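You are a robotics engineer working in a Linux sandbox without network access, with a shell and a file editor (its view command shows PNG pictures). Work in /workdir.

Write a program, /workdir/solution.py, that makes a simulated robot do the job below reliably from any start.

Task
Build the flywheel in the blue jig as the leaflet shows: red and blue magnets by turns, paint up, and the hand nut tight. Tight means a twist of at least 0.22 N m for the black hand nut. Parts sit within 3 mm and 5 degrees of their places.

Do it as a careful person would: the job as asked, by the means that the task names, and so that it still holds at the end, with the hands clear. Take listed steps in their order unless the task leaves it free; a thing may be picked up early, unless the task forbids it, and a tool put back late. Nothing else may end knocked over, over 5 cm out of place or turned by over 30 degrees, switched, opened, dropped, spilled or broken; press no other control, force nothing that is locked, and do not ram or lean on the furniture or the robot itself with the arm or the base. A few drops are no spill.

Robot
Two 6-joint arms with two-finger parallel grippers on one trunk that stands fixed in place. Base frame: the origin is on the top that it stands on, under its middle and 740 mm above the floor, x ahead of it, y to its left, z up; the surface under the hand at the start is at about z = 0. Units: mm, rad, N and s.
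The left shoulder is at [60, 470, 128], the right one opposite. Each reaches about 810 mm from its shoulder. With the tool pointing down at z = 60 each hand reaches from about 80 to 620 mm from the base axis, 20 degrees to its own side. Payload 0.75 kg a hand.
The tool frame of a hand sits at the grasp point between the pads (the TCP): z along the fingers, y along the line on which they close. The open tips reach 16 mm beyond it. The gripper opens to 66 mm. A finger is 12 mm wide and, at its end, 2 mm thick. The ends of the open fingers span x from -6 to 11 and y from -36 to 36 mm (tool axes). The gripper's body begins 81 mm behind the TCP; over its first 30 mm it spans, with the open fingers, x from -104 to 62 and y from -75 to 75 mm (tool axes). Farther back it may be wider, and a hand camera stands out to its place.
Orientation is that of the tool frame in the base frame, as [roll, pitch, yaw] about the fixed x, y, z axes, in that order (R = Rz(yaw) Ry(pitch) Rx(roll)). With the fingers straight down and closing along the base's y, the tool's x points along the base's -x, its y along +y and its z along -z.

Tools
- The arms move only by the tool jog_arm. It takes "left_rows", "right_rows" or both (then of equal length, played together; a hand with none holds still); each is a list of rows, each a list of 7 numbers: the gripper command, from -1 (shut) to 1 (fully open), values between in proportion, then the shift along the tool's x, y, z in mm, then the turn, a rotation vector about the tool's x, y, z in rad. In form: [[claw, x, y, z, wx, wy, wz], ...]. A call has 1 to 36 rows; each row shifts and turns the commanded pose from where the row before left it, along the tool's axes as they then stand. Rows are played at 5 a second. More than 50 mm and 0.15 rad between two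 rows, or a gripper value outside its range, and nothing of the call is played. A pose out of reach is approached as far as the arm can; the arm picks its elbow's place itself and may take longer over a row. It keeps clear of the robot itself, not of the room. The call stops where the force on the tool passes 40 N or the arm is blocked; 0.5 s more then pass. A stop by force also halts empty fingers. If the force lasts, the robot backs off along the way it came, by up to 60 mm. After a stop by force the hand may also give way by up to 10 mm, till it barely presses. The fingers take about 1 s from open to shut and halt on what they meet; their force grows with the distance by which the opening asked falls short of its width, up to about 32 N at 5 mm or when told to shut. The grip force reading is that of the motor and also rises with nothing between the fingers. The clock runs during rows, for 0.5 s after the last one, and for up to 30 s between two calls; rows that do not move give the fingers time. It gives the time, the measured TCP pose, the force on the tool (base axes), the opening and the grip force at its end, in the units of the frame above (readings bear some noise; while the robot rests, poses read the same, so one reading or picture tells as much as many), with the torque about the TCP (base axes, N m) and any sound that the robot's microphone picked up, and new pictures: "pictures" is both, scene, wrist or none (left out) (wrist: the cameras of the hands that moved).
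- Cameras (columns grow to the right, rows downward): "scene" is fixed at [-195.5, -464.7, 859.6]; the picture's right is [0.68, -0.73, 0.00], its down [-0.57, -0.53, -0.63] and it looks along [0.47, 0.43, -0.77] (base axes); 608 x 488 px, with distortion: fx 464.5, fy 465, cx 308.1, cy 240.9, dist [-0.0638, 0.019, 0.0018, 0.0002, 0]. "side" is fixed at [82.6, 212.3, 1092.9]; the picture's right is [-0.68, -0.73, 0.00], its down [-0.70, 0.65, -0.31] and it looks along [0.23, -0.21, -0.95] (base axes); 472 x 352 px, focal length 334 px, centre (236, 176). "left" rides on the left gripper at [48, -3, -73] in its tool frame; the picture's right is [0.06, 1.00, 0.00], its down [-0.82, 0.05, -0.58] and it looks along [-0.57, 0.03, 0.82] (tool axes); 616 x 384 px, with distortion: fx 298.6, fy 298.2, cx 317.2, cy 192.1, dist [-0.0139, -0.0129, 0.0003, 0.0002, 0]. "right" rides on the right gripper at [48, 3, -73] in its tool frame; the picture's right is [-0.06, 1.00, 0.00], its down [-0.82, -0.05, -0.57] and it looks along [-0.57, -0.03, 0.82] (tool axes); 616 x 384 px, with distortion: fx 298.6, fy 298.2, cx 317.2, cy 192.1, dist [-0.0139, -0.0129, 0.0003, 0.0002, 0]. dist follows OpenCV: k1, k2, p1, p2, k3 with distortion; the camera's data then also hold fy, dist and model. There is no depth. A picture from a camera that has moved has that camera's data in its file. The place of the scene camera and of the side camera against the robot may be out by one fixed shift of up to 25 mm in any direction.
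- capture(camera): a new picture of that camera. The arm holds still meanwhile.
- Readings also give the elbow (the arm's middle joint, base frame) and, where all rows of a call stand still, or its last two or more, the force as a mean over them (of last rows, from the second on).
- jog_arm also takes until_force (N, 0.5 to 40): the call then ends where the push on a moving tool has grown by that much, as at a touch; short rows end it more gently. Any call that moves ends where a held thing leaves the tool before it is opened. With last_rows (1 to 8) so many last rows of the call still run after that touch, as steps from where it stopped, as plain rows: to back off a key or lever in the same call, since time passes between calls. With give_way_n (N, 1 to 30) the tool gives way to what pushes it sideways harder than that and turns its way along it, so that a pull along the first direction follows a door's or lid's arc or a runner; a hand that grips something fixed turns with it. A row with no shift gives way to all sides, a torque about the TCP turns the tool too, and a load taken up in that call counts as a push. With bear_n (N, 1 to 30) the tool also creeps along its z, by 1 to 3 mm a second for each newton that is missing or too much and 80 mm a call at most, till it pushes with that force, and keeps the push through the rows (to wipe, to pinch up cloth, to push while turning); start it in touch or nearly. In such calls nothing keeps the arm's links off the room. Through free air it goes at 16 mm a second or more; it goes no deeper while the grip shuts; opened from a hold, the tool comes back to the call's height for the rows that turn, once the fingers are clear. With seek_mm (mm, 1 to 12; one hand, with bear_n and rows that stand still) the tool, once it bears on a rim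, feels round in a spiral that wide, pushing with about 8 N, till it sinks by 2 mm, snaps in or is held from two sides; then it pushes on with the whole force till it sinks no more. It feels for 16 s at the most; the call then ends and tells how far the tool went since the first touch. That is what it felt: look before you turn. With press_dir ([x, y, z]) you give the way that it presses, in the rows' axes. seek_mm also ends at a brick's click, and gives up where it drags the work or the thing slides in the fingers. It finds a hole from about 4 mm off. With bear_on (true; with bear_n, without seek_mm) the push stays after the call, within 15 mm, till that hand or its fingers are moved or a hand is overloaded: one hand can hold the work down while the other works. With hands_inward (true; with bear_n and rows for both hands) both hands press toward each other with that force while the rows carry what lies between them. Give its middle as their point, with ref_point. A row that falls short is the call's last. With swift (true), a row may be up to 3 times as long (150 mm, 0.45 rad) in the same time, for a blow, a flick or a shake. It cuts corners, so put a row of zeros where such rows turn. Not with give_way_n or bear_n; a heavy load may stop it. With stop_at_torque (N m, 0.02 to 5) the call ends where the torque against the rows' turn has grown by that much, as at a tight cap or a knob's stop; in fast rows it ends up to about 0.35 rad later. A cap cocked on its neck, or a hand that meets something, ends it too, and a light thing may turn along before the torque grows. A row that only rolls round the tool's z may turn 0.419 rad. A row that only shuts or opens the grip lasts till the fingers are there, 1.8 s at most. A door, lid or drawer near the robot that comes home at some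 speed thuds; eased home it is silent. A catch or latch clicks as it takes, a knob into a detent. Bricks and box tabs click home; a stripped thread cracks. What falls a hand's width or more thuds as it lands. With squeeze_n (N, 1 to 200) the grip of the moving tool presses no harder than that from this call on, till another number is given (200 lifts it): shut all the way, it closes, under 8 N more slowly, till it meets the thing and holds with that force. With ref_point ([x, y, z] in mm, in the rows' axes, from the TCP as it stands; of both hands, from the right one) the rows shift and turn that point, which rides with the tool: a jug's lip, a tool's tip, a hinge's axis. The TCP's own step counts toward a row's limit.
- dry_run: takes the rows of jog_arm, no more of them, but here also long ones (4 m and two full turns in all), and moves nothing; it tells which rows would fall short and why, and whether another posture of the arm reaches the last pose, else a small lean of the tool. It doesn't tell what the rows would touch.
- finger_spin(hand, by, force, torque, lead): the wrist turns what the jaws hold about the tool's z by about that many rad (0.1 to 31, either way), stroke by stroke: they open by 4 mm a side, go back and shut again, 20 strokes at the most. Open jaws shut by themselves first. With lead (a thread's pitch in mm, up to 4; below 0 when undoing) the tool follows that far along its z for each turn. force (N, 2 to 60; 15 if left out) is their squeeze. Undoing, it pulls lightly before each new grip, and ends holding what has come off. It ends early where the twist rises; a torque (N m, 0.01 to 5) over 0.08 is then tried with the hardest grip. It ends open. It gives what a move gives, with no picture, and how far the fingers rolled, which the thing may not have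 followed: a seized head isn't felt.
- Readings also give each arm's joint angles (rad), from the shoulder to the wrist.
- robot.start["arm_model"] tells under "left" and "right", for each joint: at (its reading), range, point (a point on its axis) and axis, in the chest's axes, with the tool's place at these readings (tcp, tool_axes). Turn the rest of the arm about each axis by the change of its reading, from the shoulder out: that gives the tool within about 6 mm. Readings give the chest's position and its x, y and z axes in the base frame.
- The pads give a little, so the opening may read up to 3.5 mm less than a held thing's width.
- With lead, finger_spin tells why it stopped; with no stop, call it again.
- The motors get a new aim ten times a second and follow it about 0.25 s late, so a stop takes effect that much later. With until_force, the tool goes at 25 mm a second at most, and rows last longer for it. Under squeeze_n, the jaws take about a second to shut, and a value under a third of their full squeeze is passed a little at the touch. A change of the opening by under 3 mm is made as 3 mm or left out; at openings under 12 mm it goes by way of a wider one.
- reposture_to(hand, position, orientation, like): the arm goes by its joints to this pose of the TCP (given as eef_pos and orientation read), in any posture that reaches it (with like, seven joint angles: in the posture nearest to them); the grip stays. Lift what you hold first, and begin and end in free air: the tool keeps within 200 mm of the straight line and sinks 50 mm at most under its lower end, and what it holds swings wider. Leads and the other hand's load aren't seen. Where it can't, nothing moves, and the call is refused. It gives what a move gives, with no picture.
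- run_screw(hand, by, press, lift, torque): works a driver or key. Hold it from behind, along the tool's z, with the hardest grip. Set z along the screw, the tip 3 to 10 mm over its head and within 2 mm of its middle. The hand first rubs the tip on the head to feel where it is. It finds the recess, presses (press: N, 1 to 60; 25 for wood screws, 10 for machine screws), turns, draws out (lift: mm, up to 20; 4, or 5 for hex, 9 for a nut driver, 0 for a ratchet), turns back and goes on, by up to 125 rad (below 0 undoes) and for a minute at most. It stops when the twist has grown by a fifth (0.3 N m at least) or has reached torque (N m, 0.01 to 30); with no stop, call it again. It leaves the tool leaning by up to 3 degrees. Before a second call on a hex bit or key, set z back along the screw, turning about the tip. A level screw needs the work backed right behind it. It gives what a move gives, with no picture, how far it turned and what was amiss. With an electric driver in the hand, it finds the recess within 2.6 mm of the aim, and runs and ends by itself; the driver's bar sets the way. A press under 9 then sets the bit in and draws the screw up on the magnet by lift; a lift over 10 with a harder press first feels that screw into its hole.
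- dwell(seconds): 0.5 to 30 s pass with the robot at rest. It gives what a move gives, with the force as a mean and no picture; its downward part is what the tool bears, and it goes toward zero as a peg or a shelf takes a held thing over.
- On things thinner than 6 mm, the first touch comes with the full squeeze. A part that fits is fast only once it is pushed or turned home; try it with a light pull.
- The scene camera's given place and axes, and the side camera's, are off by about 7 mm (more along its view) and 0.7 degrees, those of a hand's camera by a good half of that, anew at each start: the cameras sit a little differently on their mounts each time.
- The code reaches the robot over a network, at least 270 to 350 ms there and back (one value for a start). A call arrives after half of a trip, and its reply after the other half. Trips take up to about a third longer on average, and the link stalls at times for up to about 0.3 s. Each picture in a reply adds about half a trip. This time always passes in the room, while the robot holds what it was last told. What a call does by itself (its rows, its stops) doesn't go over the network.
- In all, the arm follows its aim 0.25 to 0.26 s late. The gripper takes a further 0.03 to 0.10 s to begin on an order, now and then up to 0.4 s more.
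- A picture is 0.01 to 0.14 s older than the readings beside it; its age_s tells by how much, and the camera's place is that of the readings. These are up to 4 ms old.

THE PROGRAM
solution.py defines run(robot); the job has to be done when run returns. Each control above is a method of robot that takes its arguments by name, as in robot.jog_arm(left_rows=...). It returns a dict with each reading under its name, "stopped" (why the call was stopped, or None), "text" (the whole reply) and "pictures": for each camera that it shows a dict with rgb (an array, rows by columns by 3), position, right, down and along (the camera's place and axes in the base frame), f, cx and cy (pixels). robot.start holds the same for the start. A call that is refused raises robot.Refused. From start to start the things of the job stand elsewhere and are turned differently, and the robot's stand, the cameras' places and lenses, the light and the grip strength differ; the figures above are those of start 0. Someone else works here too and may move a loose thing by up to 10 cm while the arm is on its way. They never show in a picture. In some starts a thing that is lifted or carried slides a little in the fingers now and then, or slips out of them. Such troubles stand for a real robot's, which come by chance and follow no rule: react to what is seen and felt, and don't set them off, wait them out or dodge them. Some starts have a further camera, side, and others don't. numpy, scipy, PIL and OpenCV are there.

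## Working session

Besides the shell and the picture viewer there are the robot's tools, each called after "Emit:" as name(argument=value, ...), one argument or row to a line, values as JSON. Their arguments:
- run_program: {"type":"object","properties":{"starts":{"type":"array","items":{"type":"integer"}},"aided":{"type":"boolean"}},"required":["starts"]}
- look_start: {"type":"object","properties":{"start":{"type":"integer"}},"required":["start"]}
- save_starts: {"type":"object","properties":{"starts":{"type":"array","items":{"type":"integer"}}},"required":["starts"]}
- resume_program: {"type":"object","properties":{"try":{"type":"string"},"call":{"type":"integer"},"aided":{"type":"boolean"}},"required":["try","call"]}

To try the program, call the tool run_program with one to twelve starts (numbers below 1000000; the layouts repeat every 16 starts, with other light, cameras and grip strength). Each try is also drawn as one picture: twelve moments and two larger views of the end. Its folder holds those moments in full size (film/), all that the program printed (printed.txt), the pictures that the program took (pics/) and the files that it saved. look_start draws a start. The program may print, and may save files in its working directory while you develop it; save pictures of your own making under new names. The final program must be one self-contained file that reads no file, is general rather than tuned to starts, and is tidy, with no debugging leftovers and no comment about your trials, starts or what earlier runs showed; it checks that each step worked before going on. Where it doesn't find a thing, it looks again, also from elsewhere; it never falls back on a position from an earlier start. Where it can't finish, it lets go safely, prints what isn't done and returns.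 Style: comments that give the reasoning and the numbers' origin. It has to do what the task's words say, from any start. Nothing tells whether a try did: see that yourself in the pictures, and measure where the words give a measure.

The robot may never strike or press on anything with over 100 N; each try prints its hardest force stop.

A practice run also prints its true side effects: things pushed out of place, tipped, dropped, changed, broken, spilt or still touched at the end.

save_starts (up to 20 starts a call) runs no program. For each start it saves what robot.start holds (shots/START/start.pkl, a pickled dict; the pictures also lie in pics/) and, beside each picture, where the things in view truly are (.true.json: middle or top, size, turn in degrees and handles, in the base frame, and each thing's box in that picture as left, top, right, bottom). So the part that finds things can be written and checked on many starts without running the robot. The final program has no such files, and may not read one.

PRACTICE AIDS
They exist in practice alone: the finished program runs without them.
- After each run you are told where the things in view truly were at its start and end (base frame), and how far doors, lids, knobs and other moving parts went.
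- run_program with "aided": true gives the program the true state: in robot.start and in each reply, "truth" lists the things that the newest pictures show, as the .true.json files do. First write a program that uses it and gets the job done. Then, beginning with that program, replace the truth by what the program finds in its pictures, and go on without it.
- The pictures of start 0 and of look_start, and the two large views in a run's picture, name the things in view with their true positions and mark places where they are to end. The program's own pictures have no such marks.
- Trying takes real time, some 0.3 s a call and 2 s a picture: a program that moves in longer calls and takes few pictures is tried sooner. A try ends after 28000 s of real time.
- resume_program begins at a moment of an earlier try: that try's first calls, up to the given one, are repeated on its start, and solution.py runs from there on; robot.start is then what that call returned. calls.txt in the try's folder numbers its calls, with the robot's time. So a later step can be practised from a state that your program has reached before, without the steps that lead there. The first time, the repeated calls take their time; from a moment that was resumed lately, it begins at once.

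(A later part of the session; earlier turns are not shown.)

```bash
cd /workdir; cat src/e_arms.py src/f_parts.py
```

```text
# -------------------------------------------------------------------- arms

class Trouble(Exception):
    """Something didn't work out, and may be tried again."""
    def __init__(self, text):  #DEV
        super().__init__(text)  #DEV
        log("trouble:", text)  #DEV


class Defeat(Exception):
    """There is nothing left to try."""


def read_pose(reply, hand):
    pose = shift(*reply[hand + "_eef_pos"])
    pose[:3, :3] = Rotation.from_euler("xyz", reply[hand + "_orientation"]).as_matrix()
    return pose


class Arm:
    """One arm's readings and commands.

    Each joint is a spring with friction. It sags under the weight on it, and it trails its command by a
    play against the way that it moves, so the commands lead by both. Rows are steps from a commanded pose
    that the robot doesn't tell; a Kalman filter keeps track of it by where the moves end."""

    # Fitted to several hundred moves with and without a load; in rad, or in rad per N m.
    PLAY, PLAY_RATE, DROOP, GIVE, SCATTER = 1e-3 * np.array([
        [2.4, 2.5, 0, 2.5, 4.5, 2.6],  # half the play ...
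        [0, 1.4, 1.6, 0, 0, 0],  # ... and how it grows with the torque
        [0, 2.4, 1.8, 0, 0, 0],  # sag under the arm's own weight, which the robot mostly makes up for
        [17, 4.3, 4, 25, 18, 80],  # sag under a load
        [.8, 1.5, 2.5, .8, 1.8, 1.2]])  # what is left unexplained after a slow move
    SMALLEST = 5e-4  # a joint that is this near its goal (rad) is better left alone
    # A row's limits are 50 mm and 0.15 rad, or 0.419 rad where it only rolls.
    ROW_SHIFT, ROW_TURN, ROW_ROLL = 48, .145, .4

    def __init__(self, hand, reply):
        self.hand, self.asked, self.load = hand, FULL_OPENING, []
        self.read(reply)
        self.start_anew()

    def read(self, reply):
        self.q = solve_joints(self.hand, read_pose(reply, self.hand))
        self.opening, self.twist = reply[self.hand + "_grip_width"], reply[self.hand + "_moment"][2]

    def yielding(self, q):
        """Each joint's sag and half its play."""
        own, load = weight_torques(self.hand, q), weight_torques(self.hand, q, self.load)
        return self.DROOP * own + self.GIVE * load, self.PLAY + self.PLAY_RATE * abs(own + load)

    def start_anew(self):
        """At the start and after a stop, all that is known is that each joint rests within its play."""
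        sag, play = self.yielding(self.q)
        J = jacobian(self.hand, self.q) * (play + 2e-3)
        self.sent, self.doubt = forward(self.hand, self.q - sag), J @ J.T

    def timed(self, path, pace):
        """The path's joints row by row, at up to `pace` mm a row. The arm slows for corners, which it
        would else cut, and comes to rest gently so that it doesn't run on."""
        poses = forward(self.hand, path)
        steps = difference(poses[:-1], poses[1:])
        # Turns of the tool and of the arm's heavy joints count as lengths, too.
        lengths = np.max([norm(steps[:, :3]), 340 * norm(steps[:, 3:]), 250 * abs(np.diff(path, axis=0))[:, :3].max(1)], 0)
        way, moving = np.r_[0, np.cumsum(lengths)], norm(steps[:, :3]) > .05
        directions = unit(steps[moving, :3])
        corners = way[:-1][moving][1:][(directions[1:] * directions[:-1]).sum(1) < .7]
        along = np.linspace(0, way[-1] + 1e-6, 200)
        squares = [25 + 30 * along, 4 + 10 * along[::-1], *(64 + 30 * abs(along - corner) for corner in corners)]
        times = np.cumsum(along[1] / np.minimum(np.sqrt(np.min(squares, 0)), pace))
        at = np.interp(np.linspace(times[0], times[-1], int(times[-1]) + 2), times, along)
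        return np.array([np.interp(at, way, joint) for joint in path.T]).T

    def steps(self, path, pace):
        """The rows' shifts and turns that take the joints' readings along the path. The first row only takes
        up the play. A joint that needn't move is held in the middle of its play, where it exerts no force."""
        targets = self.timed(np.vstack([self.q, path]), pace)
        away = abs(targets - self.q) > self.SMALLEST
        targets = np.where(away.any(0), targets, self.q)
        self.before, self.way = self.q, np.sign(targets - self.q)[away.argmax(0), range(6)]
        commands = [solve_joints(self.hand, self.sent)]
        for before, target, sag, play in zip([self.q, *targets], targets, *self.yielding(targets)):
            self.way = np.clip(self.way + (target - before) / self.SMALLEST, -1, 1)
            command = target - sag + self.way * play
            command[2] = max(command[2], ELBOW_OFFSET + .05)
            step = difference(*forward(self.hand, np.array([commands[-1], command])))
            pieces = int(1.05 * max(norm(step[:3]) / self.ROW_SHIFT, norm(step[3:]) / self.ROW_TURN)) + 1
            commands += list(np.linspace(commands[-1], command, pieces + 1)[1:])
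        poses = np.vstack([[self.sent], forward(self.hand, np.array(commands[1:]))])
        self.goal = targets[-1]  #DEV
        # A turn that the command is out by becomes a shift over the way, and the model errs anew in a new posture.
        lever, J = np.eye(6), jacobian(self.hand, targets[-1]) * self.SCATTER
        lever[:3, 3:] = np.cross(poses[-1, :3, 3] - poses[0, :3, 3], np.eye(3))
        self.doubt = lever @ self.doubt @ lever.T + J @ J.T * min(.1 + 2 * abs(targets - self.q).max(), 1)
        self.sent = poses[-1]
        return difference(np.eye(4), inverse(poses[:-1]) @ poses[1:])

    def learn(self, pace):
        """Takes in where a move ended that touched nothing. Only a joint at the end of its play tells
        anything, and after a fast move it may have run on."""
        moved = self.q - self.before
        way = np.where(self.way == 0, np.sign(moved) * (abs(moved) > 2 * self.SMALLEST), self.way)
        sag, play = self.yielding(self.q)
        scatter = self.SCATTER * (1 + pace / 40) + .03 * (1 - abs(way))
        H = np.linalg.inv(jacobian(self.hand, self.q))
        gain = self.doubt @ H.T @ np.linalg.inv(H @ self.doubt @ H.T + np.diag(scatter ** 2))
        self.sent = nudged(self.sent, gain @ (self.q - sag + way * play - solve_joints(self.hand, self.sent)))
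        self.doubt = self.doubt - gain @ H @ self.doubt


class View:
    """A hand camera's picture with the readings that go with it."""

    def __init__(self, calibration, arm, data):
        self.calibration, self.hand, self.q, self.opening = calibration, arm.hand, arm.q, arm.opening
        self.data, self.picture = data, Picture(data)
        self.mount = calibration.mount(self.hand)
        for corners in finger_hulls(self.opening):
            self.picture.cover(apply(inverse(self.mount), corners))
        self.update()

    def update(self):
        """Places the camera by the calibration as it now stands."""
        self.tool = self.calibration.tool(self.hand, self.q)
        self.picture.pose = self.tool @ self.calibration.mount(self.hand)
        return self

    def sighting(self, members, screens=()):
        return Sighting(self.picture, self.picture.pose, members, screens)

    def in_hand(self, shape, screens):
        screens = [(finger_shape(self.opening), np.eye(4))] + [(s, inverse(self.tool) @ pose) for s, pose in screens]
        return Sighting(self.picture, self.mount, shape, screens, held=True)

    def share(self, shape, pose):
        """How much of the shape's edges would lie in the free part of the picture."""
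        return self.picture.sees(apply(pose, shape.edges[:, :3])).mean()

    def doubt(self, point, name=None):
        """How far off the calibration may put a thing seen at this point."""
        return self.calibration.doubt(self.hand, self.q, apply(inverse(self.picture.pose), point), name)


class Rig:
    """The robot, moved in true poses."""

    def __init__(self, robot):
        self.robot, start = robot, robot.start
        self.arms = {hand: Arm(hand, start) for hand in SIDE}
        self.calibration = Calibration({hand: inverse(read_pose(start, hand)) @ Picture(start["pictures"][hand]).pose
                                        for hand in SIDE})
        self.view = None

    def place_camera(self, hand, data):
        """Finds where the camera sits from the open fingers in its picture; it is most off along its view."""
        mount = self.calibration.nominal[hand]
        sighting = Sighting(Picture(data), mount, finger_shape(self.arms[hand].opening), held=True)
        found = sighting.search([shift(*mount[:3, 2] * k) for k in range(-24, 25, 2)], 14, keep=3)
        fit = max((sighting.refine(pose, spread(6, 6, .5, .5), np.eye(4), COARSE[2:]) for _, pose in found),
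                  key=lambda f: f.support)
        if fit.support > .8:
            self.calibration.add_fingers(hand, sighting, fit)
            self.calibration.solve(3)
        return fit.support > .8

    def tool(self, hand):
        return self.calibration.tool(hand, self.arms[hand].q)

    def take_in(self, hand, reply):
        for arm in self.arms.values():
            arm.read(reply)
        if hand in (reply.get("pictures") or {}):
            if self.view:
                self.view.picture.forget()
            self.view = View(self.calibration, self.arms[hand], reply["pictures"][hand])

    def send(self, hand, steps, look=False, **stops):
        """Plays these steps with the grip as last asked for. Returns whether one of the given stops ended them."""
        arm = self.arms[hand]
        rows = np.c_[np.full(len(steps), np.clip(2 * arm.asked / FULL_OPENING - 1, -1, 1)), steps].tolist()
        for first in range(0, len(rows), 36):
            shown = {"pictures": "wrist"} if look and first + 36 >= len(rows) else {}
            try:
                reply = self.robot.jog_arm(**{hand + "_rows": rows[first:first + 36]}, **shown, **stops)
            except self.robot.Refused as refusal:
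                arm.start_anew()
                raise Trouble(f"a move was refused: {refusal}") from None
            self.take_in(hand, reply)
            if reply["stopped"]:
                arm.start_anew()
                if stops and "torque" in reply["stopped"]:
                    return True
                raise Trouble(f"the arm stopped: {reply['stopped']}")
        return False

    def follow(self, hand, path, pace, opening=None, look=False, touching=False):
        """Moves along a path of joint readings. `touching`: the hand or its load may meet something."""
        arm = self.arms[hand]
        arm.asked = arm.asked if opening is None else opening
        # The arm follows 0.25 s late and a picture is up to 0.14 s old, so give both a row to come to rest.
        rows = np.vstack([arm.steps(path, pace), np.zeros((int(look), 6))])
        self.send(hand, rows, look)
        log("    move", len(rows), "miss", pose_text(difference(forward(hand, arm.goal), forward(hand, arm.q))), "dq", ((arm.q - arm.goal) * 1e3).round(1), "way", arm.way.round(1), "w", arm.opening, level=2)  #DEV
        if not touching:
            arm.learn(pace)

    def straight(self, hand, poses, pace, **options):
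        """Moves the tool in straight lines through these poses."""
        poses = [self.tool(hand), *np.reshape(poses, (-1, 4, 4))]
        tools = [nudged(a, difference(a, b) * k / 6) for a, b in zip(poses, poses[1:]) for k in range(1, 7)]
        path = self.calibration.joints(hand, np.array(tools))
        if joint_margin(path[-1]) < -.05 or abs(np.diff(path, axis=0)).max() > 1:
            raise Trouble("a pose is out of reach")
        self.follow(hand, path, pace, **options)

    def roll(self, hand, angle, lead=0., pace=1., look=False, **stops):
        """Turns the last joint alone, at that share of its full pace, and follows a thread of that lead (mm a turn)."""
        arm, count = self.arms[hand], int(abs(angle) / (pace * Arm.ROW_ROLL)) + 1
        step = np.array([0, 0, lead / (2 * np.pi), 0, 0, 1]) * angle
        arm.sent = arm.sent @ shift(z=step[2]) @ rot(2, angle)
        return self.send(hand, np.vstack([np.tile(step / count, (count, 1)), np.zeros(6)]), look, **stops)

    def grip(self, hand, opening, look=False):
        """Moves the fingers alone and returns the opening that they come to."""
        self.arms[hand].asked = opening
        self.send(hand, np.zeros((1, 6)), look)
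        return self.arms[hand].opening

    def look(self, hand):
        self.grip(hand, self.arms[hand].asked, look=True)
        return self.view


# ------------------------------------------------------------------- parts

def turns(n, period=2 * np.pi):
    return rot(2, np.arange(n) * period / n)


@dataclass
class Hold:
    """A way to grip: the point between the pads and the closing line's azimuths, in the part's frame;
    the width there, and how far below that point the tips reach."""
    point: tuple
    width: float
    dip: float
    azimuths: tuple = (0, 180)
    round_axis: bool = False  # the point goes round with the azimuth
    seats: bool = True  # the part can be set in with this hold
    cost: float = 0.
    spins: bool = False  # the part has to sit on the tool's own axis
    lean: float = 0.  # of the closing line, in degrees

    @property
    def tips(self):
        """By how many degrees the part may tip about the tool's x. A ring that hangs by
        its wall pries the jaws apart, and a part that is gripped askew may settle on the pads."""
        return np.arange(-12, 13, 3) if self.round_axis else np.unique([0, self.lean / 2, self.lean])


@dataclass(eq=False)
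class Kind:
    """A sort of part. The heights are those over its seat."""
    name: str
    shape: Shape
    tint: str  # the colour to search for, if it has one
    symmetry: int  # how many turns make it look and fit the same
    holds: list
    mass: float  # kg, from the arm's sag
    hover: float  # the part and the fingers are clear of everything
    entry: float  # it meets its tight fit
    drop: float = 0.  # it is let go
    tumbled: tuple = ()  # the ways it can lie, other than upright
    mark: np.ndarray = None  # the few edges that tell its sixths of a turn apart
    tops: np.ndarray = None  # points at which it can be pressed home
    patience: int = 12  # how often it is tried in its fit before it is gripped anew

    @property
    def large(self):
        return bool(self.shape.radius > 30)

    def rise(self, pose):
        """How high the highest point of its underside is, in a pose that is about upright."""
        return (apply(pose, self.shape.corners)[:, 2] - self.shape.corners[:, 2]).max()

    def looks(self, step, attitude=None):
        """Poses about the vertical through its middle that cover the ways it can look, `step` mm apart at its rim."""
        symmetry = self.symmetry if attitude is None else 1
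        count = 1 if symmetry == ROUND else int(np.clip(2 * np.pi / symmetry * self.shape.radius / step, 3, 72))
        attitude = np.eye(4) if attitude is None else attitude
        lowest = apply(attitude, self.shape.corners)[:, 2].min()
        return turns(count, 2 * np.pi / symmetry) @ shift(*-apply(attitude, self.shape.middle)[:2], -lowest) @ attitude

    def leaning(self, pose, angles=(10, 20)):
        """The pose tipped every way by these angles (degrees), with its lowest point kept as high as it is."""
        poses = np.array([nudged(pose, np.r_[0, 0, 0, a * DEG * axis], self.shape.middle) for a in angles for axis in ring_of(1, 0, 8)])
        lowest = apply(poses, self.shape.corners)[..., 2].min(1)
        return shift(z=apply(pose, self.shape.corners)[:, 2].min() - lowest) @ poses

    def turned(self, sighting, pose):
        """The pose turned by the sixths that put the part's mark where the picture shows it."""
        if self.mark is None:
            return pose
        sighting = copy(sighting)
        sighting.members = [(self.shape.marked(self.mark), np.eye(4))]
        log("     marks", np.array([sighting.slide(p, .1)[0] for p in pose @ turns(6)]), level=2)  #DEV
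        return max(pose @ turns(6), key=lambda turned: sighting.slide(turned, .1)[0])


ROUND, ALL_ROUND, NOTCHES = 24, range(0, 360, 15), range(30, 360, 60)


def wall_holds(radius, z, width, dip, azimuths=ALL_ROUND):
    """Holds on a ring's wall, with the camera on either side."""
    return [Hold((radius * s, 0, z), width, dip, tuple(a + 90 - 90 * s for a in azimuths), round_axis=True) for s in (1, -1)]


def ring_of(radius, z, count, first=0.):
    return apply(rot(2, first * DEG) @ turns(count), (radius, 0, z))


def magnet_kind(colour):
    # The outer finger can't enter the cup, so a magnet is held by its top and falls the last half of its height.
    return Kind(colour + " magnet", magnet_shape(colour), colour, 1,
                [Hold((0, 0, 20.5), 6.2, 3.5), Hold((.3, 0, 14), 32.7, 5, (90, 270), seats=False, cost=1)],
                mass=.03, hover=42, entry=28.5, drop=13, tumbled=tuple(rot(1, np.array([90, -90, 180]) * DEG)),
                tops=ring_of(-.5, 24, 1))


KINDS = {kind.name: kind for kind in (
    Kind("cup", CUP, "brass", 2, wall_holds(53.85, 17, 3.3, 7), mass=.57, hover=66, entry=5.7, mark=PIN_HOLES,
         tops=ring_of(27, 4, 6)),
    Kind("cage", CAGE, "green", 8, wall_holds(43.6, 22, 2, 3.5, range(0, 360, 45)), mass=.02, hover=45, entry=30, drop=5,
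         tops=ring_of(43.6, 26, 8, 22.5)),
    # The bar is too long to be gripped end to end, so one that lies across the far end of the reach is gripped askew.
    Kind("bar", BAR, "orange", 2, [Hold((x, 0, 7), 24, 4, (90, 270), cost=abs(x) / 15) for x in (0, -20, 20)]
         + [Hold((0, 0, 8), 24.5, 4, (90, 270), seats=False, cost=3, lean=lean) for lean in (-14, 14)],
         mass=.08, hover=38, entry=24, tops=ring_of(22, 12, 2)),
    magnet_kind("red"), magnet_kind("blue"),
    Kind("hub", HUB, "grey", 1, [Hold((0, 0, 16), 31, 6, ALL_ROUND)], mass=.22, hover=62, entry=23, mark=KEYWAY,
         tops=ring_of(28, 5, 6)),
    Kind("nut", NUT, "black", 6, [Hold((0, 0, 17), 34.5, 8, NOTCHES, spins=True), Hold((0, 0, 17), 34.5, 7, NOTCHES, seats=False)],
         mass=.03, hover=26, entry=10.7, drop=8),
    Kind("liner", LINER, None, ROUND, wall_holds(43.75, 15.2, 7.4, 2.5), mass=.02, hover=32, entry=14.5, drop=4,
         tops=ring_of(44, 16, 12)),
    Kind("rivet", RIVET, None, ROUND, [Hold((0, 0, 19.5), 11, 4.5, ALL_ROUND)], mass=.01, hover=34, entry=17, drop=4,
         tumbled=tuple(rot(1, np.array([80, 180]) * DEG)), tops=ring_of(0, 22, 1), patience=6))}


@dataclass(eq=False)
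class Part:
    """`pose` is in the base frame for a loose part, in the jig's for a seated one, and in the tool's for a held one."""
    kind: Kind
    pose: np.ndarray
    likeness: float = 1.
    tries: int = 0  # at taking it up
    hold: Hold = None  # while it is held
    misses: int = 0  # at setting it in with this hold, or at finding it in its seat
    shunned: tuple = ()  # grips or views that have been tried
    seat: np.ndarray = None  # where the leaflet has it, once it is over its seat or in it
    firm: bool = False  # it has been felt to be home, or tight
    checked: bool = False  # it has been seen to be

    def middle(self):
        return apply(self.pose, self.kind.shape.middle)

    def corners(self):
        return apply(self.pose, self.kind.shape.corners)

    def settle(self, pose):
        """Notes where in its play a part sits in its seat."""
        self.pose = shift(*pose[:2, 3], self.seat[2, 3]) @ rot(2, heading(pose))


@dataclass
class Step:
    """A step of the leaflet: a kind of part, its seats in the jig's frame, and the part that guides them."""
    name: str
    seats: np.ndarray
    guide: str = None


POCKETS = turns(8) @ shift(POCKET_RADIUS, 0, DISC_TOP + 5.5)
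STEPS = [
    Step("cup", shift(z=[DISC_TOP])),
    Step("hub", shift(z=[DISC_TOP + 4])),
    # Opposite holes come first, as two rivets then line up the rest.
    Step("rivet", rot(2, np.array([90, 270, 30, 210, 150, 330]) * DEG) @ shift(27, 0, DISC_TOP - 8), "hub"),
    Step("cage", shift(z=[DISC_TOP + 4]), "cup"),
    Step("red magnet", POCKETS[0::2], "cage"),
    Step("blue magnet", POCKETS[1::2], "cage"),
    Step("liner", shift(z=[DISC_TOP + 15.5]), "cage"),
    Step("bar", shift(z=[DISC_TOP + 31.8]) @ rot(2, 90 * DEG)),
    Step("nut", shift(z=[DISC_TOP + 43.8]))]
```

```bash
cd /workdir; cat src/g_bench.py src/h_planner.py
```

```text
# ------------------------------------------------------------------- bench

def post(radius, height):
    return Shape([tube(0, radius, 0, height)], [arc(radius, z, step=radius / 3) for z in (0, height)])


# The robot's own feet, and the pole in its middle.
ROBOT_PARTS = [(post(52, 110), np.eye(4)), (post(35, 500), np.eye(4))] + [
    (shape, shift(*at[:2])) for at in SHOULDER.values() for shape in (post(108, 14), post(72, 130))]
# The parts lie within this box round the jig. Beyond it are the wall and other people's benches.
AREA = np.array([[-330, -540], [390, 500]])
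WALLS = Shape([block(415, 999, -999, 999, 0, 999), block(250, 999, -999, -640, 0, 400)])


def peaks(image, least):
    """Pixel positions of the local maxima over `least`, highest first."""
    rows, columns = np.nonzero((image >= cv2.dilate(image, np.ones((7, 7)))) & (image > least))
    return np.c_[columns, rows][np.argsort(-image[rows, columns])]


def blobs(picture, evidence, radius, least=25):
    """Where the evidence gathers in patches the size of a thing with this radius (mm), on the table."""
    scale = picture.focal[0] / norm(picture.ground(picture.centre, 0) - picture.pose[:3, 3]).clip(120, 1200)
    step = int(1 + radius * scale / 12)
    small = cv2.resize(evidence, None, fx=1 / step, fy=1 / step, interpolation=cv2.INTER_AREA).astype(np.float32)
    return (peaks(cv2.GaussianBlur(small, (0, 0), .6 * radius * scale / step), least) + .5) * step - .5


class Bench:
    """Where everything is, as far as it has been seen."""

    def __init__(self, calibration):
        self.calibration = calibration
        self.fixtures = {}  # shapes by name; the calibration keeps their places
        self.leaflet = None
        self.loose, self.seated = [], []
        self.mistaken = []  # parts that a closer look didn't bear out

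    def jig(self):
        return self.calibration.place("jig")

    def assembly(self, but=None):
        return [(JIG, np.eye(4))] + [(part.kind.shape, part.pose) for part in self.seated if part is not but]

    def built(self, but=None):
        """The jig with all that is in it, in the base frame."""
        return [(shape, self.jig() @ pose) for shape, pose in self.assembly(but)]

    def guide(self, step):
        return next((part for part in self.seated if part.kind.name == step.guide), None)

    def offset(self, step):
        """How far the part that guides a step's parts, and with it their seats, is from where the leaflet has it."""
        guide = self.guide(step)
        return guide.pose @ inverse(guide.seat) if guide else np.eye(4)

    def free_seats(self, step):
        """The step's free seats, in each turn that fits."""
        taken = [part.seat for part in self.seated if part.kind.name == step.name]
        free = [seat for seat in step.seats if all(norm((seat - other)[:3, 3]) > 1 for other in taken)]
        free = free[:max(DEV_LIMITS.get(step.name, 99) - len(taken), 0)]  #DEV
        return (np.reshape(free, (-1, 1, 4, 4)) @ turns(KINDS[step.name].symmetry)).reshape(-1, 4, 4)

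    @contextmanager
    def without(self, part):
        """The bench as it will be once that part has been taken."""
        loose, self.loose = self.loose, [other for other in self.loose if other is not part]
        yield
        self.loose = loose

    def racks(self):
        return [(shape, self.calibration.place(name)) for name, shape in self.fixtures.items() if name != "jig"]

    def furniture(self):
        """What never holds a part. Until the leaflet is found it is taken to stand as near as it can."""
        if "jig" not in self.fixtures:
            return ROBOT_PARTS
        return ROBOT_PARTS + [(LEAFLET, self.jig() @ shift(190) if self.leaflet is None else self.leaflet)]

    def obstacles(self, but=None):
        found = self.furniture() + self.racks() + [(p.kind.shape, p.pose) for p in self.loose if p is not but]
        if "jig" in self.fixtures:
            found += self.built(but) + [(WALLS, self.jig())]
        return found

    def screens(self, point, but=None):
        """What may hide a thing at this point."""
        return [(shape, pose) for shape, pose in self.obstacles(but)
                if norm(apply(pose, shape.middle) - point) < shape.radius + 50 and shape is not WALLS]

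    def hidden(self, points, eye, but=None):
        """Which of the points something hides from the eye."""
        hidden = np.zeros(len(points), bool)
        for shape, pose in self.obstacles(but):
            back = inverse(pose)
            hidden |= shape.hides(apply(back, points), apply(back, eye))
        return hidden

    def holds(self, point):
        local = apply(inverse(self.jig()), point)[:2]
        return (AREA[0] < local).all() and (local < AREA[1]).all()

    def tops(self, points):
        """How high the jig, what is in it or a rack stands under each of these points."""
        heights = np.arange(1, 75)
        columns = (points[:, None] * (1, 1, 0) + np.outer(heights - .5, UP)).reshape(-1, 3)
        solid = np.zeros(len(columns), bool)
        for shape, pose in self.built() + self.racks():
            if norm((points - apply(pose, shape.middle))[:, :2]).min() < shape.bound:
                solid |= shape.distance(apply(inverse(pose), columns)) < 0
        return (solid.reshape(len(points), -1) * heights).max(1)

    def floors(self, point, thin):
        """The heights at which a part could rest near this point. A thin one stands in
        a rack's slot, which is as deep as the rack's flanges are high."""
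        around = point + grid([-7, 0, 7], [-7, 0, 7], [0])
        tops = self.tops(around)
        for shape, pose in self.racks() * thin:
            tops[shape.distance(apply(inverse(pose), around * (1, 1, 0) + UP)) < 0] = FLANGE_TOP
        return np.unique(tops)

    def sight(self, view, name, screens=(), but=None):
        """Fits a fixed thing, the jig with all that is in it, where the calibration expects it."""
        shape, pose = self.fixtures[name], self.calibration.place(name)
        sighting = view.update().sighting(self.assembly(but) if name == "jig" else shape, screens)
        doubt = 2 * view.doubt(apply(pose, shape.middle), name) + spread(1, .7, .2, .3)
        rough = doubt[2] > 5
        poses = [shift(z=h * doubt[2]) @ pose @ rot(2, a * doubt[5]) for h, a in grid(*[(-.7, 0, .7) if rough else [0]] * 2)]
        fits = [sighting.refine(start, doubt, pose, COARSE if rough else FINE)
                for _, start in sighting.search(poses, 1.3 * norm(doubt[:2 + rough]), keep=2)]
        return sighting, max(fits, key=lambda fit: fit.support)

    def measure(self, view, name):
        """Takes a fixed thing into the calibration if it shows well in the view."""
        if view.update().share(self.fixtures[name], self.calibration.place(name)) < .4:
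            return False
        sighting, fit = self.sight(view, name)
        log("  measure", name, view.hand, "%.2f %.2f" % (fit.support, fit.seen))  #DEV
        if fit.support < .6 or fit.seen < .4:
            return False
        self.calibration.add(view.hand, view.q, sighting, fit, name)
        self.calibration.solve(2)
        return True

    def spot_jig(self, picture):
        """The jig's pose in a picture from any camera, as (support, pose). Of the two ways
        round that it looks alike, it stands with its key toward the worker."""
        sighting, best = Sighting(picture, picture.pose, JIG), (0, None)
        for uv in blobs(picture, picture.colour("blue") * picture.free, 80)[:4]:
            point = picture.ground(uv, PLATE_TOP)
            pose = sighting.search(shift(*point[:2]) @ rot(2, -np.pi / 2) @ turns(30, np.pi), 80)[0][1]
            fit = sighting.refine(pose, spread(20, 20, 3, 4), tolerances=COARSE)
            if fit.seen > .55 and fit.support > best[0] and 100 < point[0] < 550 and abs(point[1]) < 400:
                best = fit.support, shift(*fit.pose[:2, 3]) @ rot(2, heading(fit.pose))
        picture.forget()
        return best

    def add_fixture(self, name, shape, pose):
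        self.fixtures[name] = shape
        self.calibration.add_place(name, pose)

    def find_leaflet(self, views):
        """The leaflet stands somewhere behind the jig, facing the worker."""
        middle, found = self.jig() @ shift(220), []
        poses = [middle @ shift(0, y) @ rot(2, a * DEG) for y, a in grid([-70, 0, 70], range(-10, 11, 2))]
        for view in views:
            if view.update().share(LEAFLET, middle) > .3:
                sighting = view.sighting(LEAFLET)
                likeness, pose = sighting.search(poses, 60)[0]
                found.append((likeness, sighting.refine(pose, spread(10, 1, .3, 2), tolerances=COARSE).pose))
                view.picture.forget()
        likeness, pose = max(found, key=lambda f: f[0], default=(0, None))
        if likeness > .3:
            self.leaflet = pose

    def find_rack(self, views, name, shape):
        """The racks are cream and screwed down square to the jig."""
        found = []
        for view in views:
            picture, sighting = view.update().picture, view.sighting(shape)
            for uv in blobs(picture, picture.colour("cream") * self.unexplained(view), shape.radius * .7, 15)[:3]:
                point = picture.ground(uv, RACK_TOP)
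                if self.holds(point) and all(rack.distance(apply(inverse(at), point)) > 10 for rack, at in self.racks()):
                    likeness, pose = sighting.search([shift(*point[:2]) @ rot(2, heading(self.jig()))], 60)[0]
                    fit = sighting.refine(pose, spread(3, 2, .5, 2))
                    found.append((likeness * fit.support * (fit.seen > .55), fit.pose))
            picture.forget()
        mark, pose = max(found, key=lambda f: f[0], default=(0, None))
        if mark > .3:
            self.add_fixture(name, shape, pose)

    def unexplained(self, view, jig_known=True):
        """The pixels that show neither the fingers nor anything known."""
        picture, mask = view.picture, view.picture.free.copy()
        for shape, pose in self.furniture() + [(p.kind.shape, p.pose) for p in self.loose] + self.built() * jig_known:
            picture.cover(apply(inverse(picture.pose) @ pose, shape.corners), mask, 3)
        return mask

    def clutter(self, view, mask):
        """How surely each pixel of the mask lies among edges of all directions that no fixed thing accounts for."""
        picture, mask = view.picture, mask.copy()
        for shape, pose in self.racks():
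            for screw in shape.screws:
                picture.cover(apply(inverse(picture.pose) @ pose, arc(4.5, screw[2], *screw[:2])[:, :3]), mask, 1)
        for members, pose in self.racks() + [(self.assembly(), self.jig())]:
            sighting = view.sighting(members)
            uv, normals = sighting.drawn(pose, sighting.edges(pose))
            for ends in (uv[:, None] + normals[:, None, ::-1] * [[-4, 4], [4, -4]])[picture.inside(uv)]:
                cv2.polylines(mask, [ends.round().astype(np.int32)], False, 0, 4)
        mask = cv2.erode(mask, np.ones((3, 3)))
        # Grain gives weak edges everywhere; only what stands out of it counts.
        pairs = [cv2.subtract(np.maximum(*picture.edge_maps[k:k + 2]), 70) * mask for k in range(0, DIRECTIONS, 2)]
        near = np.sort([cv2.GaussianBlur(cv2.dilate(pair, np.ones((5, 5))), (0, 0), 3) for pair in pairs], 0)
        return (near[0] // 2 + near[1] // 2) * mask

    def hints(self, view, kind, thorough):
        """Places at which this view may show a part of the kind. A thorough search includes the jig."""
        picture, shape, mask = view.picture, kind.shape, self.unexplained(view)
        radius, height = norm(shape.corners[:, :2]).max(), shape.middle[2]
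        if kind.large and not kind.tint:  # a smooth, pale ring gives no hint, so every place is tried
            points = apply(self.jig(), grid(*(np.arange(*ends, radius) for ends in AREA.T), [height]))
            points = list(points[picture.sees(points)])
        else:
            evidence = picture.colour(kind.tint) * mask if kind.tint else self.clutter(view, mask)
            points = [picture.ground(uv, height) for uv in blobs(picture, evidence, radius, 8 if kind.large else 20)[:10]]
        if thorough and view.share(JIG, self.jig()) > .2:
            for uv in blobs(picture, self.clutter(view, self.unexplained(view, False) - mask), radius, 12)[:8]:
                ray = np.array([picture.ground(uv, z) for z in range(74, 0, -2)])
                points.append(ray[np.argmax(ray[:, 2] < self.tops(ray) + 6)])
        return [p for p in points if self.holds(p) and norm(p - picture.pose[:3, 3]) < 520]

    def standings(self, kind, point, attitude):
        """For each floor near the point, poses that cover the ways a part may look there, upright or in that attitude."""
        looks = kind.looks(5, attitude)
        return [shift(*point[:2], z) @ looks for z in self.floors(point, attitude is None and bool(kind.tumbled))]

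    def possible(self, kind, pose):
        """Whether there is room for a part of the kind."""
        corners = apply(pose, kind.shape.corners)
        solid = self.furniture() + self.built() + self.racks() * kind.large
        return all(shape.distance(apply(inverse(at), corners)).min() > -6 for shape, at in solid)

    def candidates(self, view, kind, thorough=False):
        """What looks like a part of the kind in this view, as (likeness, pose, view). A thorough search includes tumbled ones."""
        shape, found = kind.shape, []
        for point in self.hints(view.update(), kind, thorough):
            sighting = view.sighting(shape, self.screens(point))
            for attitude in (None, *kind.tumbled * thorough):
                likeness, pose = sighting.search(np.vstack(self.standings(kind, point, attitude)), .6 * shape.radius + 4)[0]
                if likeness > .12 and self.possible(kind, pose):
                    found.append((likeness * (1 if attitude is None else .9), pose, view))
        view.picture.forget()
        return found

    def judge(self, kind, candidates, views):
        """The candidates as parts, the likeliest first. Each is judged by all the views
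        that have a free sight of it, since stains and shadows fit in few."""
        shape, parts = kind.shape, []
        for likeness, pose, source in sorted(candidates, key=lambda f: -f[0])[:40]:
            point = apply(pose, shape.middle)
            done = parts + [part for part in self.mistaken + self.loose if part.kind is kind]
            if any(norm((part.middle() - point)[:2]) < .6 * shape.radius + 4 for part in done):
                continue
            screens, marks = self.screens(point), [.3]
            for view in views:
                sighting = view.sighting(shape, screens)
                near = norm(point - sighting.eye) < 520
                if view is source or near and view.share(shape, pose) > .9 and len(sighting.edges(pose)) > 15:
                    marks.append(sighting.slide(pose, 3 + 2 * norm((view.doubt(point) + source.doubt(point))[:3]))[0])
< truncated lines 272-294 >
...ack([points, np.c_[held.corners(), np.zeros(len(held.corners()))][::2]])


def clearance(tools, points, obstacles, table=0., enough=20):
    """For each pose of the tool, how near these points of it come to the table or an obstacle."""
    world, slack = apply(tools, points[:, :3]), points[:, 3] + np.zeros((len(tools), 1))
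    room, low, high = world[..., 2] - table, world.min((0, 1)), world.max((0, 1))
    for shape, pose in obstacles:
        middle, bound = apply(pose, shape.middle), shape.bound + enough
        if norm(np.clip(middle, low, high) - middle) < bound:
            near = world[..., 2] < apply(pose, shape.corners)[:, 2].max() + enough + slack if bound < 1e3 else room < 1e4
            near[near] = norm(world[near] - middle) < bound + slack[near]
            room[near] = np.minimum(room[near], shape.distance(apply(inverse(pose), world[near])))
    return (room - slack).min(-1)


def lean_cost(tools):
    return ((np.pi - tilt(tools)) / (25 * DEG)) ** 2


def shoulder_load(hand, kind, poses):
    return 9.81e-3 * kind.mass * norm((poses[..., :3, 3] - SHOULDER[hand])[..., :2])


def room_cost(room, least=.4, wanted=4.5):
    return np.where(room < least, np.inf, 3 * np.clip(1 - room / wanted, 0, 1) ** 2)


def cheapest(costs, extra, batch=60, budget=900):
    """The index with the least sum of `costs` and `extra(indices)`, and that sum. `extra` is slow
    and never negative, so it is asked only about those that can still win by a margin."""
    order, best = np.argsort(costs), (None, np.inf)
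    for first in range(0, len(order), batch):
        some = order[first:first + batch]
        some = some[costs[some] < best[1] - .1]
        if not len(some) or first > budget and best[0] is not None:
            break
        totals = costs[some] + extra(some)
        if totals.min() < best[1]:
            best = some[totals.argmin()], totals.min()
    return best


def hold_poses(hold, part, pitches):
    """The tool's poses for a hold, at each pitch about each of its closing lines that lies about level."""
    turned = part.pose @ rot(2, np.array(hold.azimuths) * DEG)
    turned = turned[abs(turned[:, 2, 0]) < max(.15, abs(turned[:, 2, 0]).min() + .01)]
    points = apply(turned, hold.point) if hold.round_axis else apply(part.pose, hold.point) + np.zeros((len(turned), 1))
    y = turned[:, :3, 0]
    z = unit(y * y[:, 2:] - UP)
    level = shift(*points.T)
    level[:, :3, :3] = np.stack([np.cross(y, z), y, z], -1) @ rot(0, hold.lean * DEG)[:3, :3]
    if hold.spins:
        return level @ shift(z=hold.dip - TIP)
    # The lowest corner of the pad lies `dip` under the point, though above the part's floor, and the
    # point is midway across the pad at its height.
    dip = np.clip(points[:, 2] - part.corners()[:, 2].min() - .8, 1, hold.dip)[:, None]
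    c, s = np.cos(pitches), np.sin(pitches)
    corner = np.where(s > 0, PAD_FAR, PAD_NEAR)
    near = dip / (c + NEAR_SLOPE * s)
    far = dip / (c - FAR_SLOPE * s)
    across = np.minimum(dip / (abs(s) + 1e-9), PAD_NEAR - PAD_FAR)  # along the tip's edge, then up the other side
    near = np.where(s > 0, near * (1 - across * abs(s) / dip), near)
    far = np.where(s > 0, far, far * (1 - across * abs(s) / dip))
    x = corner + np.where(s > 0, across, -across) / 2 + (NEAR_SLOPE * near - FAR_SLOPE * far) / 2
    return (level[:, None] @ rot(1, pitches) @ shift(-x, 0, (near + far) / 2 - TIP)).reshape(-1, 4, 4)


@dataclass
class Plan:
    """How a part is taken and where it is put."""
    hand: str
    hold: Hold
    grip: np.ndarray  # the tool's pose in the part's frame
    opening: float
    goal: int  # which of the poses asked for
    cost: float
    spot: np.ndarray = None  # where it is stood on the table, if it doesn't go straight to its seat


class Planner:
    def __init__(self, calibration, bench):
        self.calibration, self.bench = calibration, bench

    def posture_cost(self, hand, tools, rises=(0, 40), burden=0.):
        """Near its limits an arm follows badly, and a strongly turned wrist is the least well calibrated.
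        The shoulder stalls at about 12 N m, of which `burden` comes from the load."""
        q = self.calibration.joints(hand, shift(z=np.array(rises))[:, None] @ tools)
        margin = joint_margin(q).min(0)
        folded = np.clip(1 - to_polar(q[0])[:, 1] / 200, 0, 1)
        strain = np.maximum(weight_torques(hand, q[0])[:, 1] + burden - 10, 0) / 1.6
        return np.where((margin < .06) | (strain > 1), np.inf, 3 * np.clip(1 - margin / .4, 0, 1) ** 2 + 8 * folded ** 2
                        + 3 * strain ** 2 + .5 * (q[0, :, 5] / np.pi) ** 2 + .3 * q[0, :, 3] ** 2)

    def grips(self, hand, part, seating):
        """The ways in which the hand can take the part, as (cost, hold, opening, tool in the part's frame).
        Of those that the part's symmetry makes the same, only the best is kept."""
        if part.hold:
            return [(0, part.hold, part.hold.width, inverse(part.pose))] * (part.hold.seats or not seating)
        upright, burden = tilt(part.pose) < 20 * DEG, shoulder_load(hand, part.kind, part.pose)
        pitches = (np.arange(-40, 41, 10) if upright else np.arange(-50, 51, 4)) * DEG
        obstacles, found = self.bench.obstacles(but=part) + [(part.kind.shape, part.pose)], {}
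        for number, hold in enumerate(part.kind.holds):
            tools = hold_poses(hold, part, pitches)
            slope = abs(tools[:, 2, 1])
            costs = hold.cost + lean_cost(tools) + 6 * slope + self.posture_cost(hand, tools, burden=burden)
            for tried in part.shunned:
                costs += 2 * (norm(difference(tried, tools)[:, 3:]) < .6)
            costs[slope > .75] = np.inf
            tools, costs = tools[costs < np.inf], costs[costs < np.inf]
            if not len(tools) or seating and not hold.seats:
                continue
            grips = inverse(part.pose) @ tools
            azimuths = np.arctan2(grips[:, 1, 1], grips[:, 0, 1]) + .01
            keys = np.c_[azimuths % (2 * np.pi / part.kind.symmetry) // .26, np.arctan2(grips[:, 2, 0], -grips[:, 2, 2]) // .06 + .5]
            for gap in (5, 2.5):
                # The tips may come right down to the table; the soft arm takes no harm from a touch.
                rooms = clearance(tools, swept_points(hold.width + 2 * gap), obstacles, table=-3)
                for key, cost, grip in zip(keys, costs + room_cost(rooms), grips):
                    if cost < found.get((number, *key), (np.inf,))[0]:
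                        found[(number, *key)] = cost, hold, hold.width + 2 * gap, grip
                tight = rooms < 2
                tools, costs, keys, grips = tools[tight], costs[tight], keys[tight], grips[tight]
                if not tight.any():
                    break
        return list(found.values())

    def plan(self, hand, part, goals, goal_costs, seating):
        """The best way for the hand to bring the part into one of these poses, or None."""
        grips = self.grips(hand, part, seating)
        if not grips:
            return None
        tools = (goals @ np.array([g[3] for g in grips])[:, None]).reshape(-1, 4, 4)
        costs = (np.array([g[0] for g in grips])[:, None] + goal_costs).ravel() + lean_cost(tools)
        worth = np.argsort(costs)[:6000]
        worth = worth[tilt(tools[worth]) > np.pi - 52 * DEG]
        if not len(worth):
            return None
        burdens = shoulder_load(hand, part.kind, goals)[worth % len(goals)]
        costs = costs[worth] + self.posture_cost(hand, tools[worth], burden=burdens)
        obstacles = self.bench.obstacles(but=part)

        def tightness(some):
            widths = np.array([grips[i // len(goals)][1].width for i in worth[some]])
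            rooms = np.zeros(len(some))
            for width in set(widths):
                same = widths == width
                rooms[same] = clearance(tools[worth[some[same]]], swept_points(width + RELEASE), obstacles, table=-3)
            return room_cost(rooms)

        best, cost = cheapest(costs, tightness)
        if best is not None:
            _, hold, opening, grip = grips[worth[best] // len(goals)]
            return Plan(hand, hold, grip, opening, worth[best] % len(goals), cost)

    def free_spots(self, hands, radius, but=None):
        """Places on the table, the best first, with room for a part and in easy reach of these hands."""
        jig = self.bench.jig()
        spots = apply(jig, grid(range(-240, 200, 15), range(-400, 460, 15), [1]))
        rooms = clearance(shift(*spots.T), np.zeros((1, 4)), self.bench.obstacles(but), table=-1e3, enough=radius + 60)
        reach = np.array([norm(spots - SHOULDER[hand] * (1, 1, 0)) for hand in hands])
        costs = (norm(spots - jig[:3, 3]) / 400 + 3 * np.clip(1 - (rooms - radius) / 60, 0, 1) ** 2
                 + (np.clip(abs(reach - 380) - 90, 0, None) ** 2).sum(0) / 50 ** 2)
        costs[rooms < radius + 9] = np.inf
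        chosen = []
        for i in np.argsort(costs)[:400]:
            if costs[i] < np.inf and all(norm(spots[i] - spot) > 40 for spot in chosen):
                chosen.append(spots[i] - UP)
        return chosen[:8]

    def stagings(self, hand, part, attitude=None):
        """Yields plans that put the part on a free place, upright or in that attitude."""
        kind = part.kind
        for spot in self.free_spots({hand, "right"}, norm(kind.shape.corners[:, :2]).max(), part):
            poses = shift(*spot) @ turns(18) @ kind.looks(99, attitude)[0]
            plan = self.plan(hand, part, poses, np.zeros(len(poses)), False)
            if plan:
                plan.spot = poses[plan.goal]
                yield plan

    def camera_poses(self, hand, point, distances, yaws, pitches):
        """Tool poses that show the point in the free part of the picture, and their distances."""
        distance, yaw, pitch = grid(distances, yaws, pitches).T
        target = self.calibration.mount(hand)[:3, 3] + distance[:, None] * VIEW_RAY
        return shift(*point) @ downward(yaw, pitch) @ shift(*-target.T), distance

    def view_pose(self, hand, points, distance, like, but=None, slant=0., unlike=()):
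        """A pose from which to see the points from about that far, turned as nearly as may be like `like`.
        The line of sight leans by `slant` or more, and differs from those of the cameras `unlike`."""
        middle = points.mean(0)
        tools, distances = self.camera_poses(hand, middle, distance * np.array([1, 1.25, 1.6, 2.1, 2.7]),
                                             np.arange(0, 360, 15) * DEG, np.arange(-20, 61, 10) * DEG)
        eyes = apply(tools, self.calibration.mount(hand)[:3, 3])
        costs = (self.posture_cost(hand, tools, [0]) + 5 * np.log(distances / distance) + lean_cost(tools) / 4
                 + norm(difference(like, tools)[:, 3:]) * (.7 if slant else 2)
                 + 12 * np.maximum(slant - np.arccos(unit(eyes - middle)[:, 2]), 0))
        for camera in unlike:
            costs += 8 * np.maximum(.8 - norm(unit(eyes - middle) - unit(camera[:3, 3] - middle)), 0)
        obstacles = self.bench.obstacles(but)

        def blocked(some):
            hidden = np.array([self.bench.hidden(points, eye, but).mean() for eye in eyes[some]])
            return room_cost(clearance(tools[some], swept_points(FULL_OPENING), obstacles, table=15), 8, 20) + 6 * hidden

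        best = cheapest(costs, blocked, batch=8)[0]
        return None if best is None else tools[best]

    def press_pose(self, hand, point, but):
        """A pose in which the tips of the shut fingers are on the point, or None."""
        tools = shift(*point) @ downward(*grid(np.arange(0, 360, 15), [-10, 0, 10]).T * DEG) @ shift(-PAD_MIDDLE, 0, -TIP)
        rooms = clearance(shift(z=2) @ tools, swept_points(0), self.bench.obstacles(but))
        costs = self.posture_cost(hand, tools) + 4 * lean_cost(tools) + room_cost(rooms, -1, 2.5)
        return tools[costs.argmin()] if costs.min() < np.inf else None

    def lookouts(self, hand, height):
        """Poses all over the hand's reach from which to search the table."""
        bearing, r, yaw, pitch = grid(np.arange(-100, 101, 14) * DEG, range(140, 600, 65),
                                      np.array([-80, -40, 0, 40, 80]) * DEG, np.array([-22, 5]) * DEG).T
        tools = shift(*SHOULDER[hand][:2], height) @ rot(2, bearing) @ shift(r) @ downward(yaw, pitch)
        tools = tools[self.posture_cost(hand, tools, [0]) < 2]
        return tools[clearance(tools, swept_points(FULL_OPENING), self.bench.obstacles()) > 15]

    def raised(self, hand, tool, points, level):
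        """Joints along a straight rise that takes all the points above `level`; at full stretch the wrist draws in."""
        rise = max(0, level - apply(tool, points[:, :3])[:, 2].min())
        tools = shift(z=np.linspace(0, rise, 5)) @ tool
        wrists = tools[:, :3, 3] - HAND_LENGTH * tool[:3, 2] - SHOULDER[hand]
        excess = norm(wrists[:, :2]) - np.sqrt(np.maximum(max(LONGEST_REACH, norm(wrists[0])) ** 2 - wrists[:, 2] ** 2, 0))
        tools[:, :2, 3] -= unit(wrists[:, :2]) * np.maximum(excess, 0)[:, None]
        return self.calibration.joints(hand, tools)

    def route(self, hand, start, goal, points):
        """Joints along a way from one pose to the other: up, across as low as is clear, and down.
        The lowest level passes over any part that hasn't been seen; low is best for one that slips."""
        obstacles, best = [(shape.filled, pose) for shape, pose in self.bench.obstacles()], (-np.inf, None)
        for level in (48, 80, 102, 140, 200, 290):
            up, down = (self.raised(hand, tool, points, level) for tool in (start, goal))
            ends = to_polar(np.array([up[-1], down[-1]]))
            along = np.linspace(0, 1, 5 + int(abs(ends[1] - ends[0]) @ (500, 1, 1, 50, 100, 50) / 16))[:, None]
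            for pull in (0, 90, 200):
                polar = ends[0] + along * (ends[1] - ends[0])
                polar[:, 1] -= np.minimum(pull, np.maximum(polar[:, 1] - 180, 0)) * np.minimum(np.sin(np.pi * along[:, 0]) * 1.5, 1)
                across = from_polar(polar)
                rooms = clearance(self.calibration.tool(hand, across), points, obstacles, table=24)
                if joint_margin(across).min() < min(0, joint_margin(across[[0, -1]]).min()) - .01:
                    continue
                # Beside a tall thing, no level gives more room than the ends have.
                ends_room = rooms[[0, -1]].min() if level > 100 else np.inf
                if rooms.min() > max(min(12, ends_room - 1), 0):
                    return np.vstack([up, across, down[::-1]])
                if rooms.min() > max(best[0], min(0, ends_room - 2)) + 1:
                    best = rooms.min(), np.vstack([up, across, down[::-1]])
        if best[1] is None:
            raise Trouble("there is no clear way")
        return best[1]
```

```bash
cd /workdir; grep -n "PART\|trouble\|TAKE\|SEARCH" runs/018_start100/out.txt | cut -c1-170 | head -70
```

```text
72:31 135 PART cup 0.60 (190.6 215.1 -0.5 t0.0 h60.0) ('left', 0.7)
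104:43 196 PART hub 0.73 (360.9 160.9 -0.0 t0.0 h84.3) ('left', 0.0)
154:58 237 PART rivet 0.70 (479.3 -290.1 -0.0 t0.0 h0.0) ('right', 1.4)
209:72 283 PART rivet 0.66 (178.5 54.1 -0.0 t0.0 h0.0) ('right', 0.9)
224:74 294 SEARCH rivet [178.47  54.13  11.  ] 120
240:78 309 PART rivet 1.46 (176.6 47.6 1.8 t79.3 h-147.2) ('left', 0.2)
277:90 351 PART rivet 2.00 (145.0 -9.5 2.3 t80.0 h100.0) ('right', 8.5)
297:95 376 trouble: the fingers met something
300:96 378 PART rivet 1.34 (144.1 -10.4 1.7 t79.3 h101.6) ('right', 10.2)
337:108 414 PART rivet 2.00 (127.3 -42.1 0.0 t0.0 h-160.0) ('right', 1.0)
391:121 459 PART rivet 0.65 (271.0 -141.2 5.0 t0.0 h0.0) ('right', 1.4)
436:133 496 PART rivet 0.64 (291.7 -387.8 -0.0 t0.0 h0.0) ('right', 0.9)
491:146 537 PART rivet 0.52 (547.9 -338.6 -0.0 t0.0 h0.0) ('right', 1.0)
545:160 582 PART rivet 0.45 (579.8 -373.9 -0.0 t0.0 h0.0) ('right', 1.0)
599:173 628 PART cage 0.58 (229.9 429.4 -0.0 t0.0 h5.6) ('left', 1.8)
645:187 667 PART red magnet 0.67 (355.4 -149.1 5.0 t0.0 h0.0) ('right', 1.4)
780:220 752 PART red magnet 0.61 (204.7 -66.7 -0.0 t0.0 h172.8) ('right', 1.3)
826:233 786 PART red magnet 0.51 (169.2 -137.6 -0.0 t0.0 h172.8) ('right', 2.0)
874:247 825 PART red magnet 0.48 (423.2 -148.2 -0.0 t0.0 h-144.0) ('right', 3.0)
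942:263 881 PART blue magnet 0.73 (314.2 -205.0 5.0 t0.0 h0.0) ('right', 1.4)
989:276 915 PART blue magnet 0.69 (246.9 -263.6 -0.0 t0.0 h28.8) ('right', 1.6)
1012:285 938 PART blue magnet 2.00 (175.2 -59.8 0.0 t0.0 h-20.0) ('right', 1.5)
1078:298 978 PART blue magnet 0.68 (355.8 -205.2 5.0 t0.0 h0.0) ('right', 2.0)
1132:312 1015 PART blue magnet 0.61 (467.3 -234.9 -0.0 t0.0 h-100.8) ('right', 1.4)
1182:327 1069 PART liner 0.72 (555.0 325.9 -0.0 t0.0 h0.0) ('left', 1.4)
1230:341 1109 PART bar 0.78 (460.3 25.2 -0.0 t0.0 h110.3) ('left', 0.5)
1274:356 1147 PART nut 0.54 (551.6 -278.7 -0.0 t0.0 h30.0) ('right', 0.8)
1295:368 1186 PART nut 2.00 (158.0 -12.4 0.0 t0.0 h-160.0) ('right', 0.1)
```

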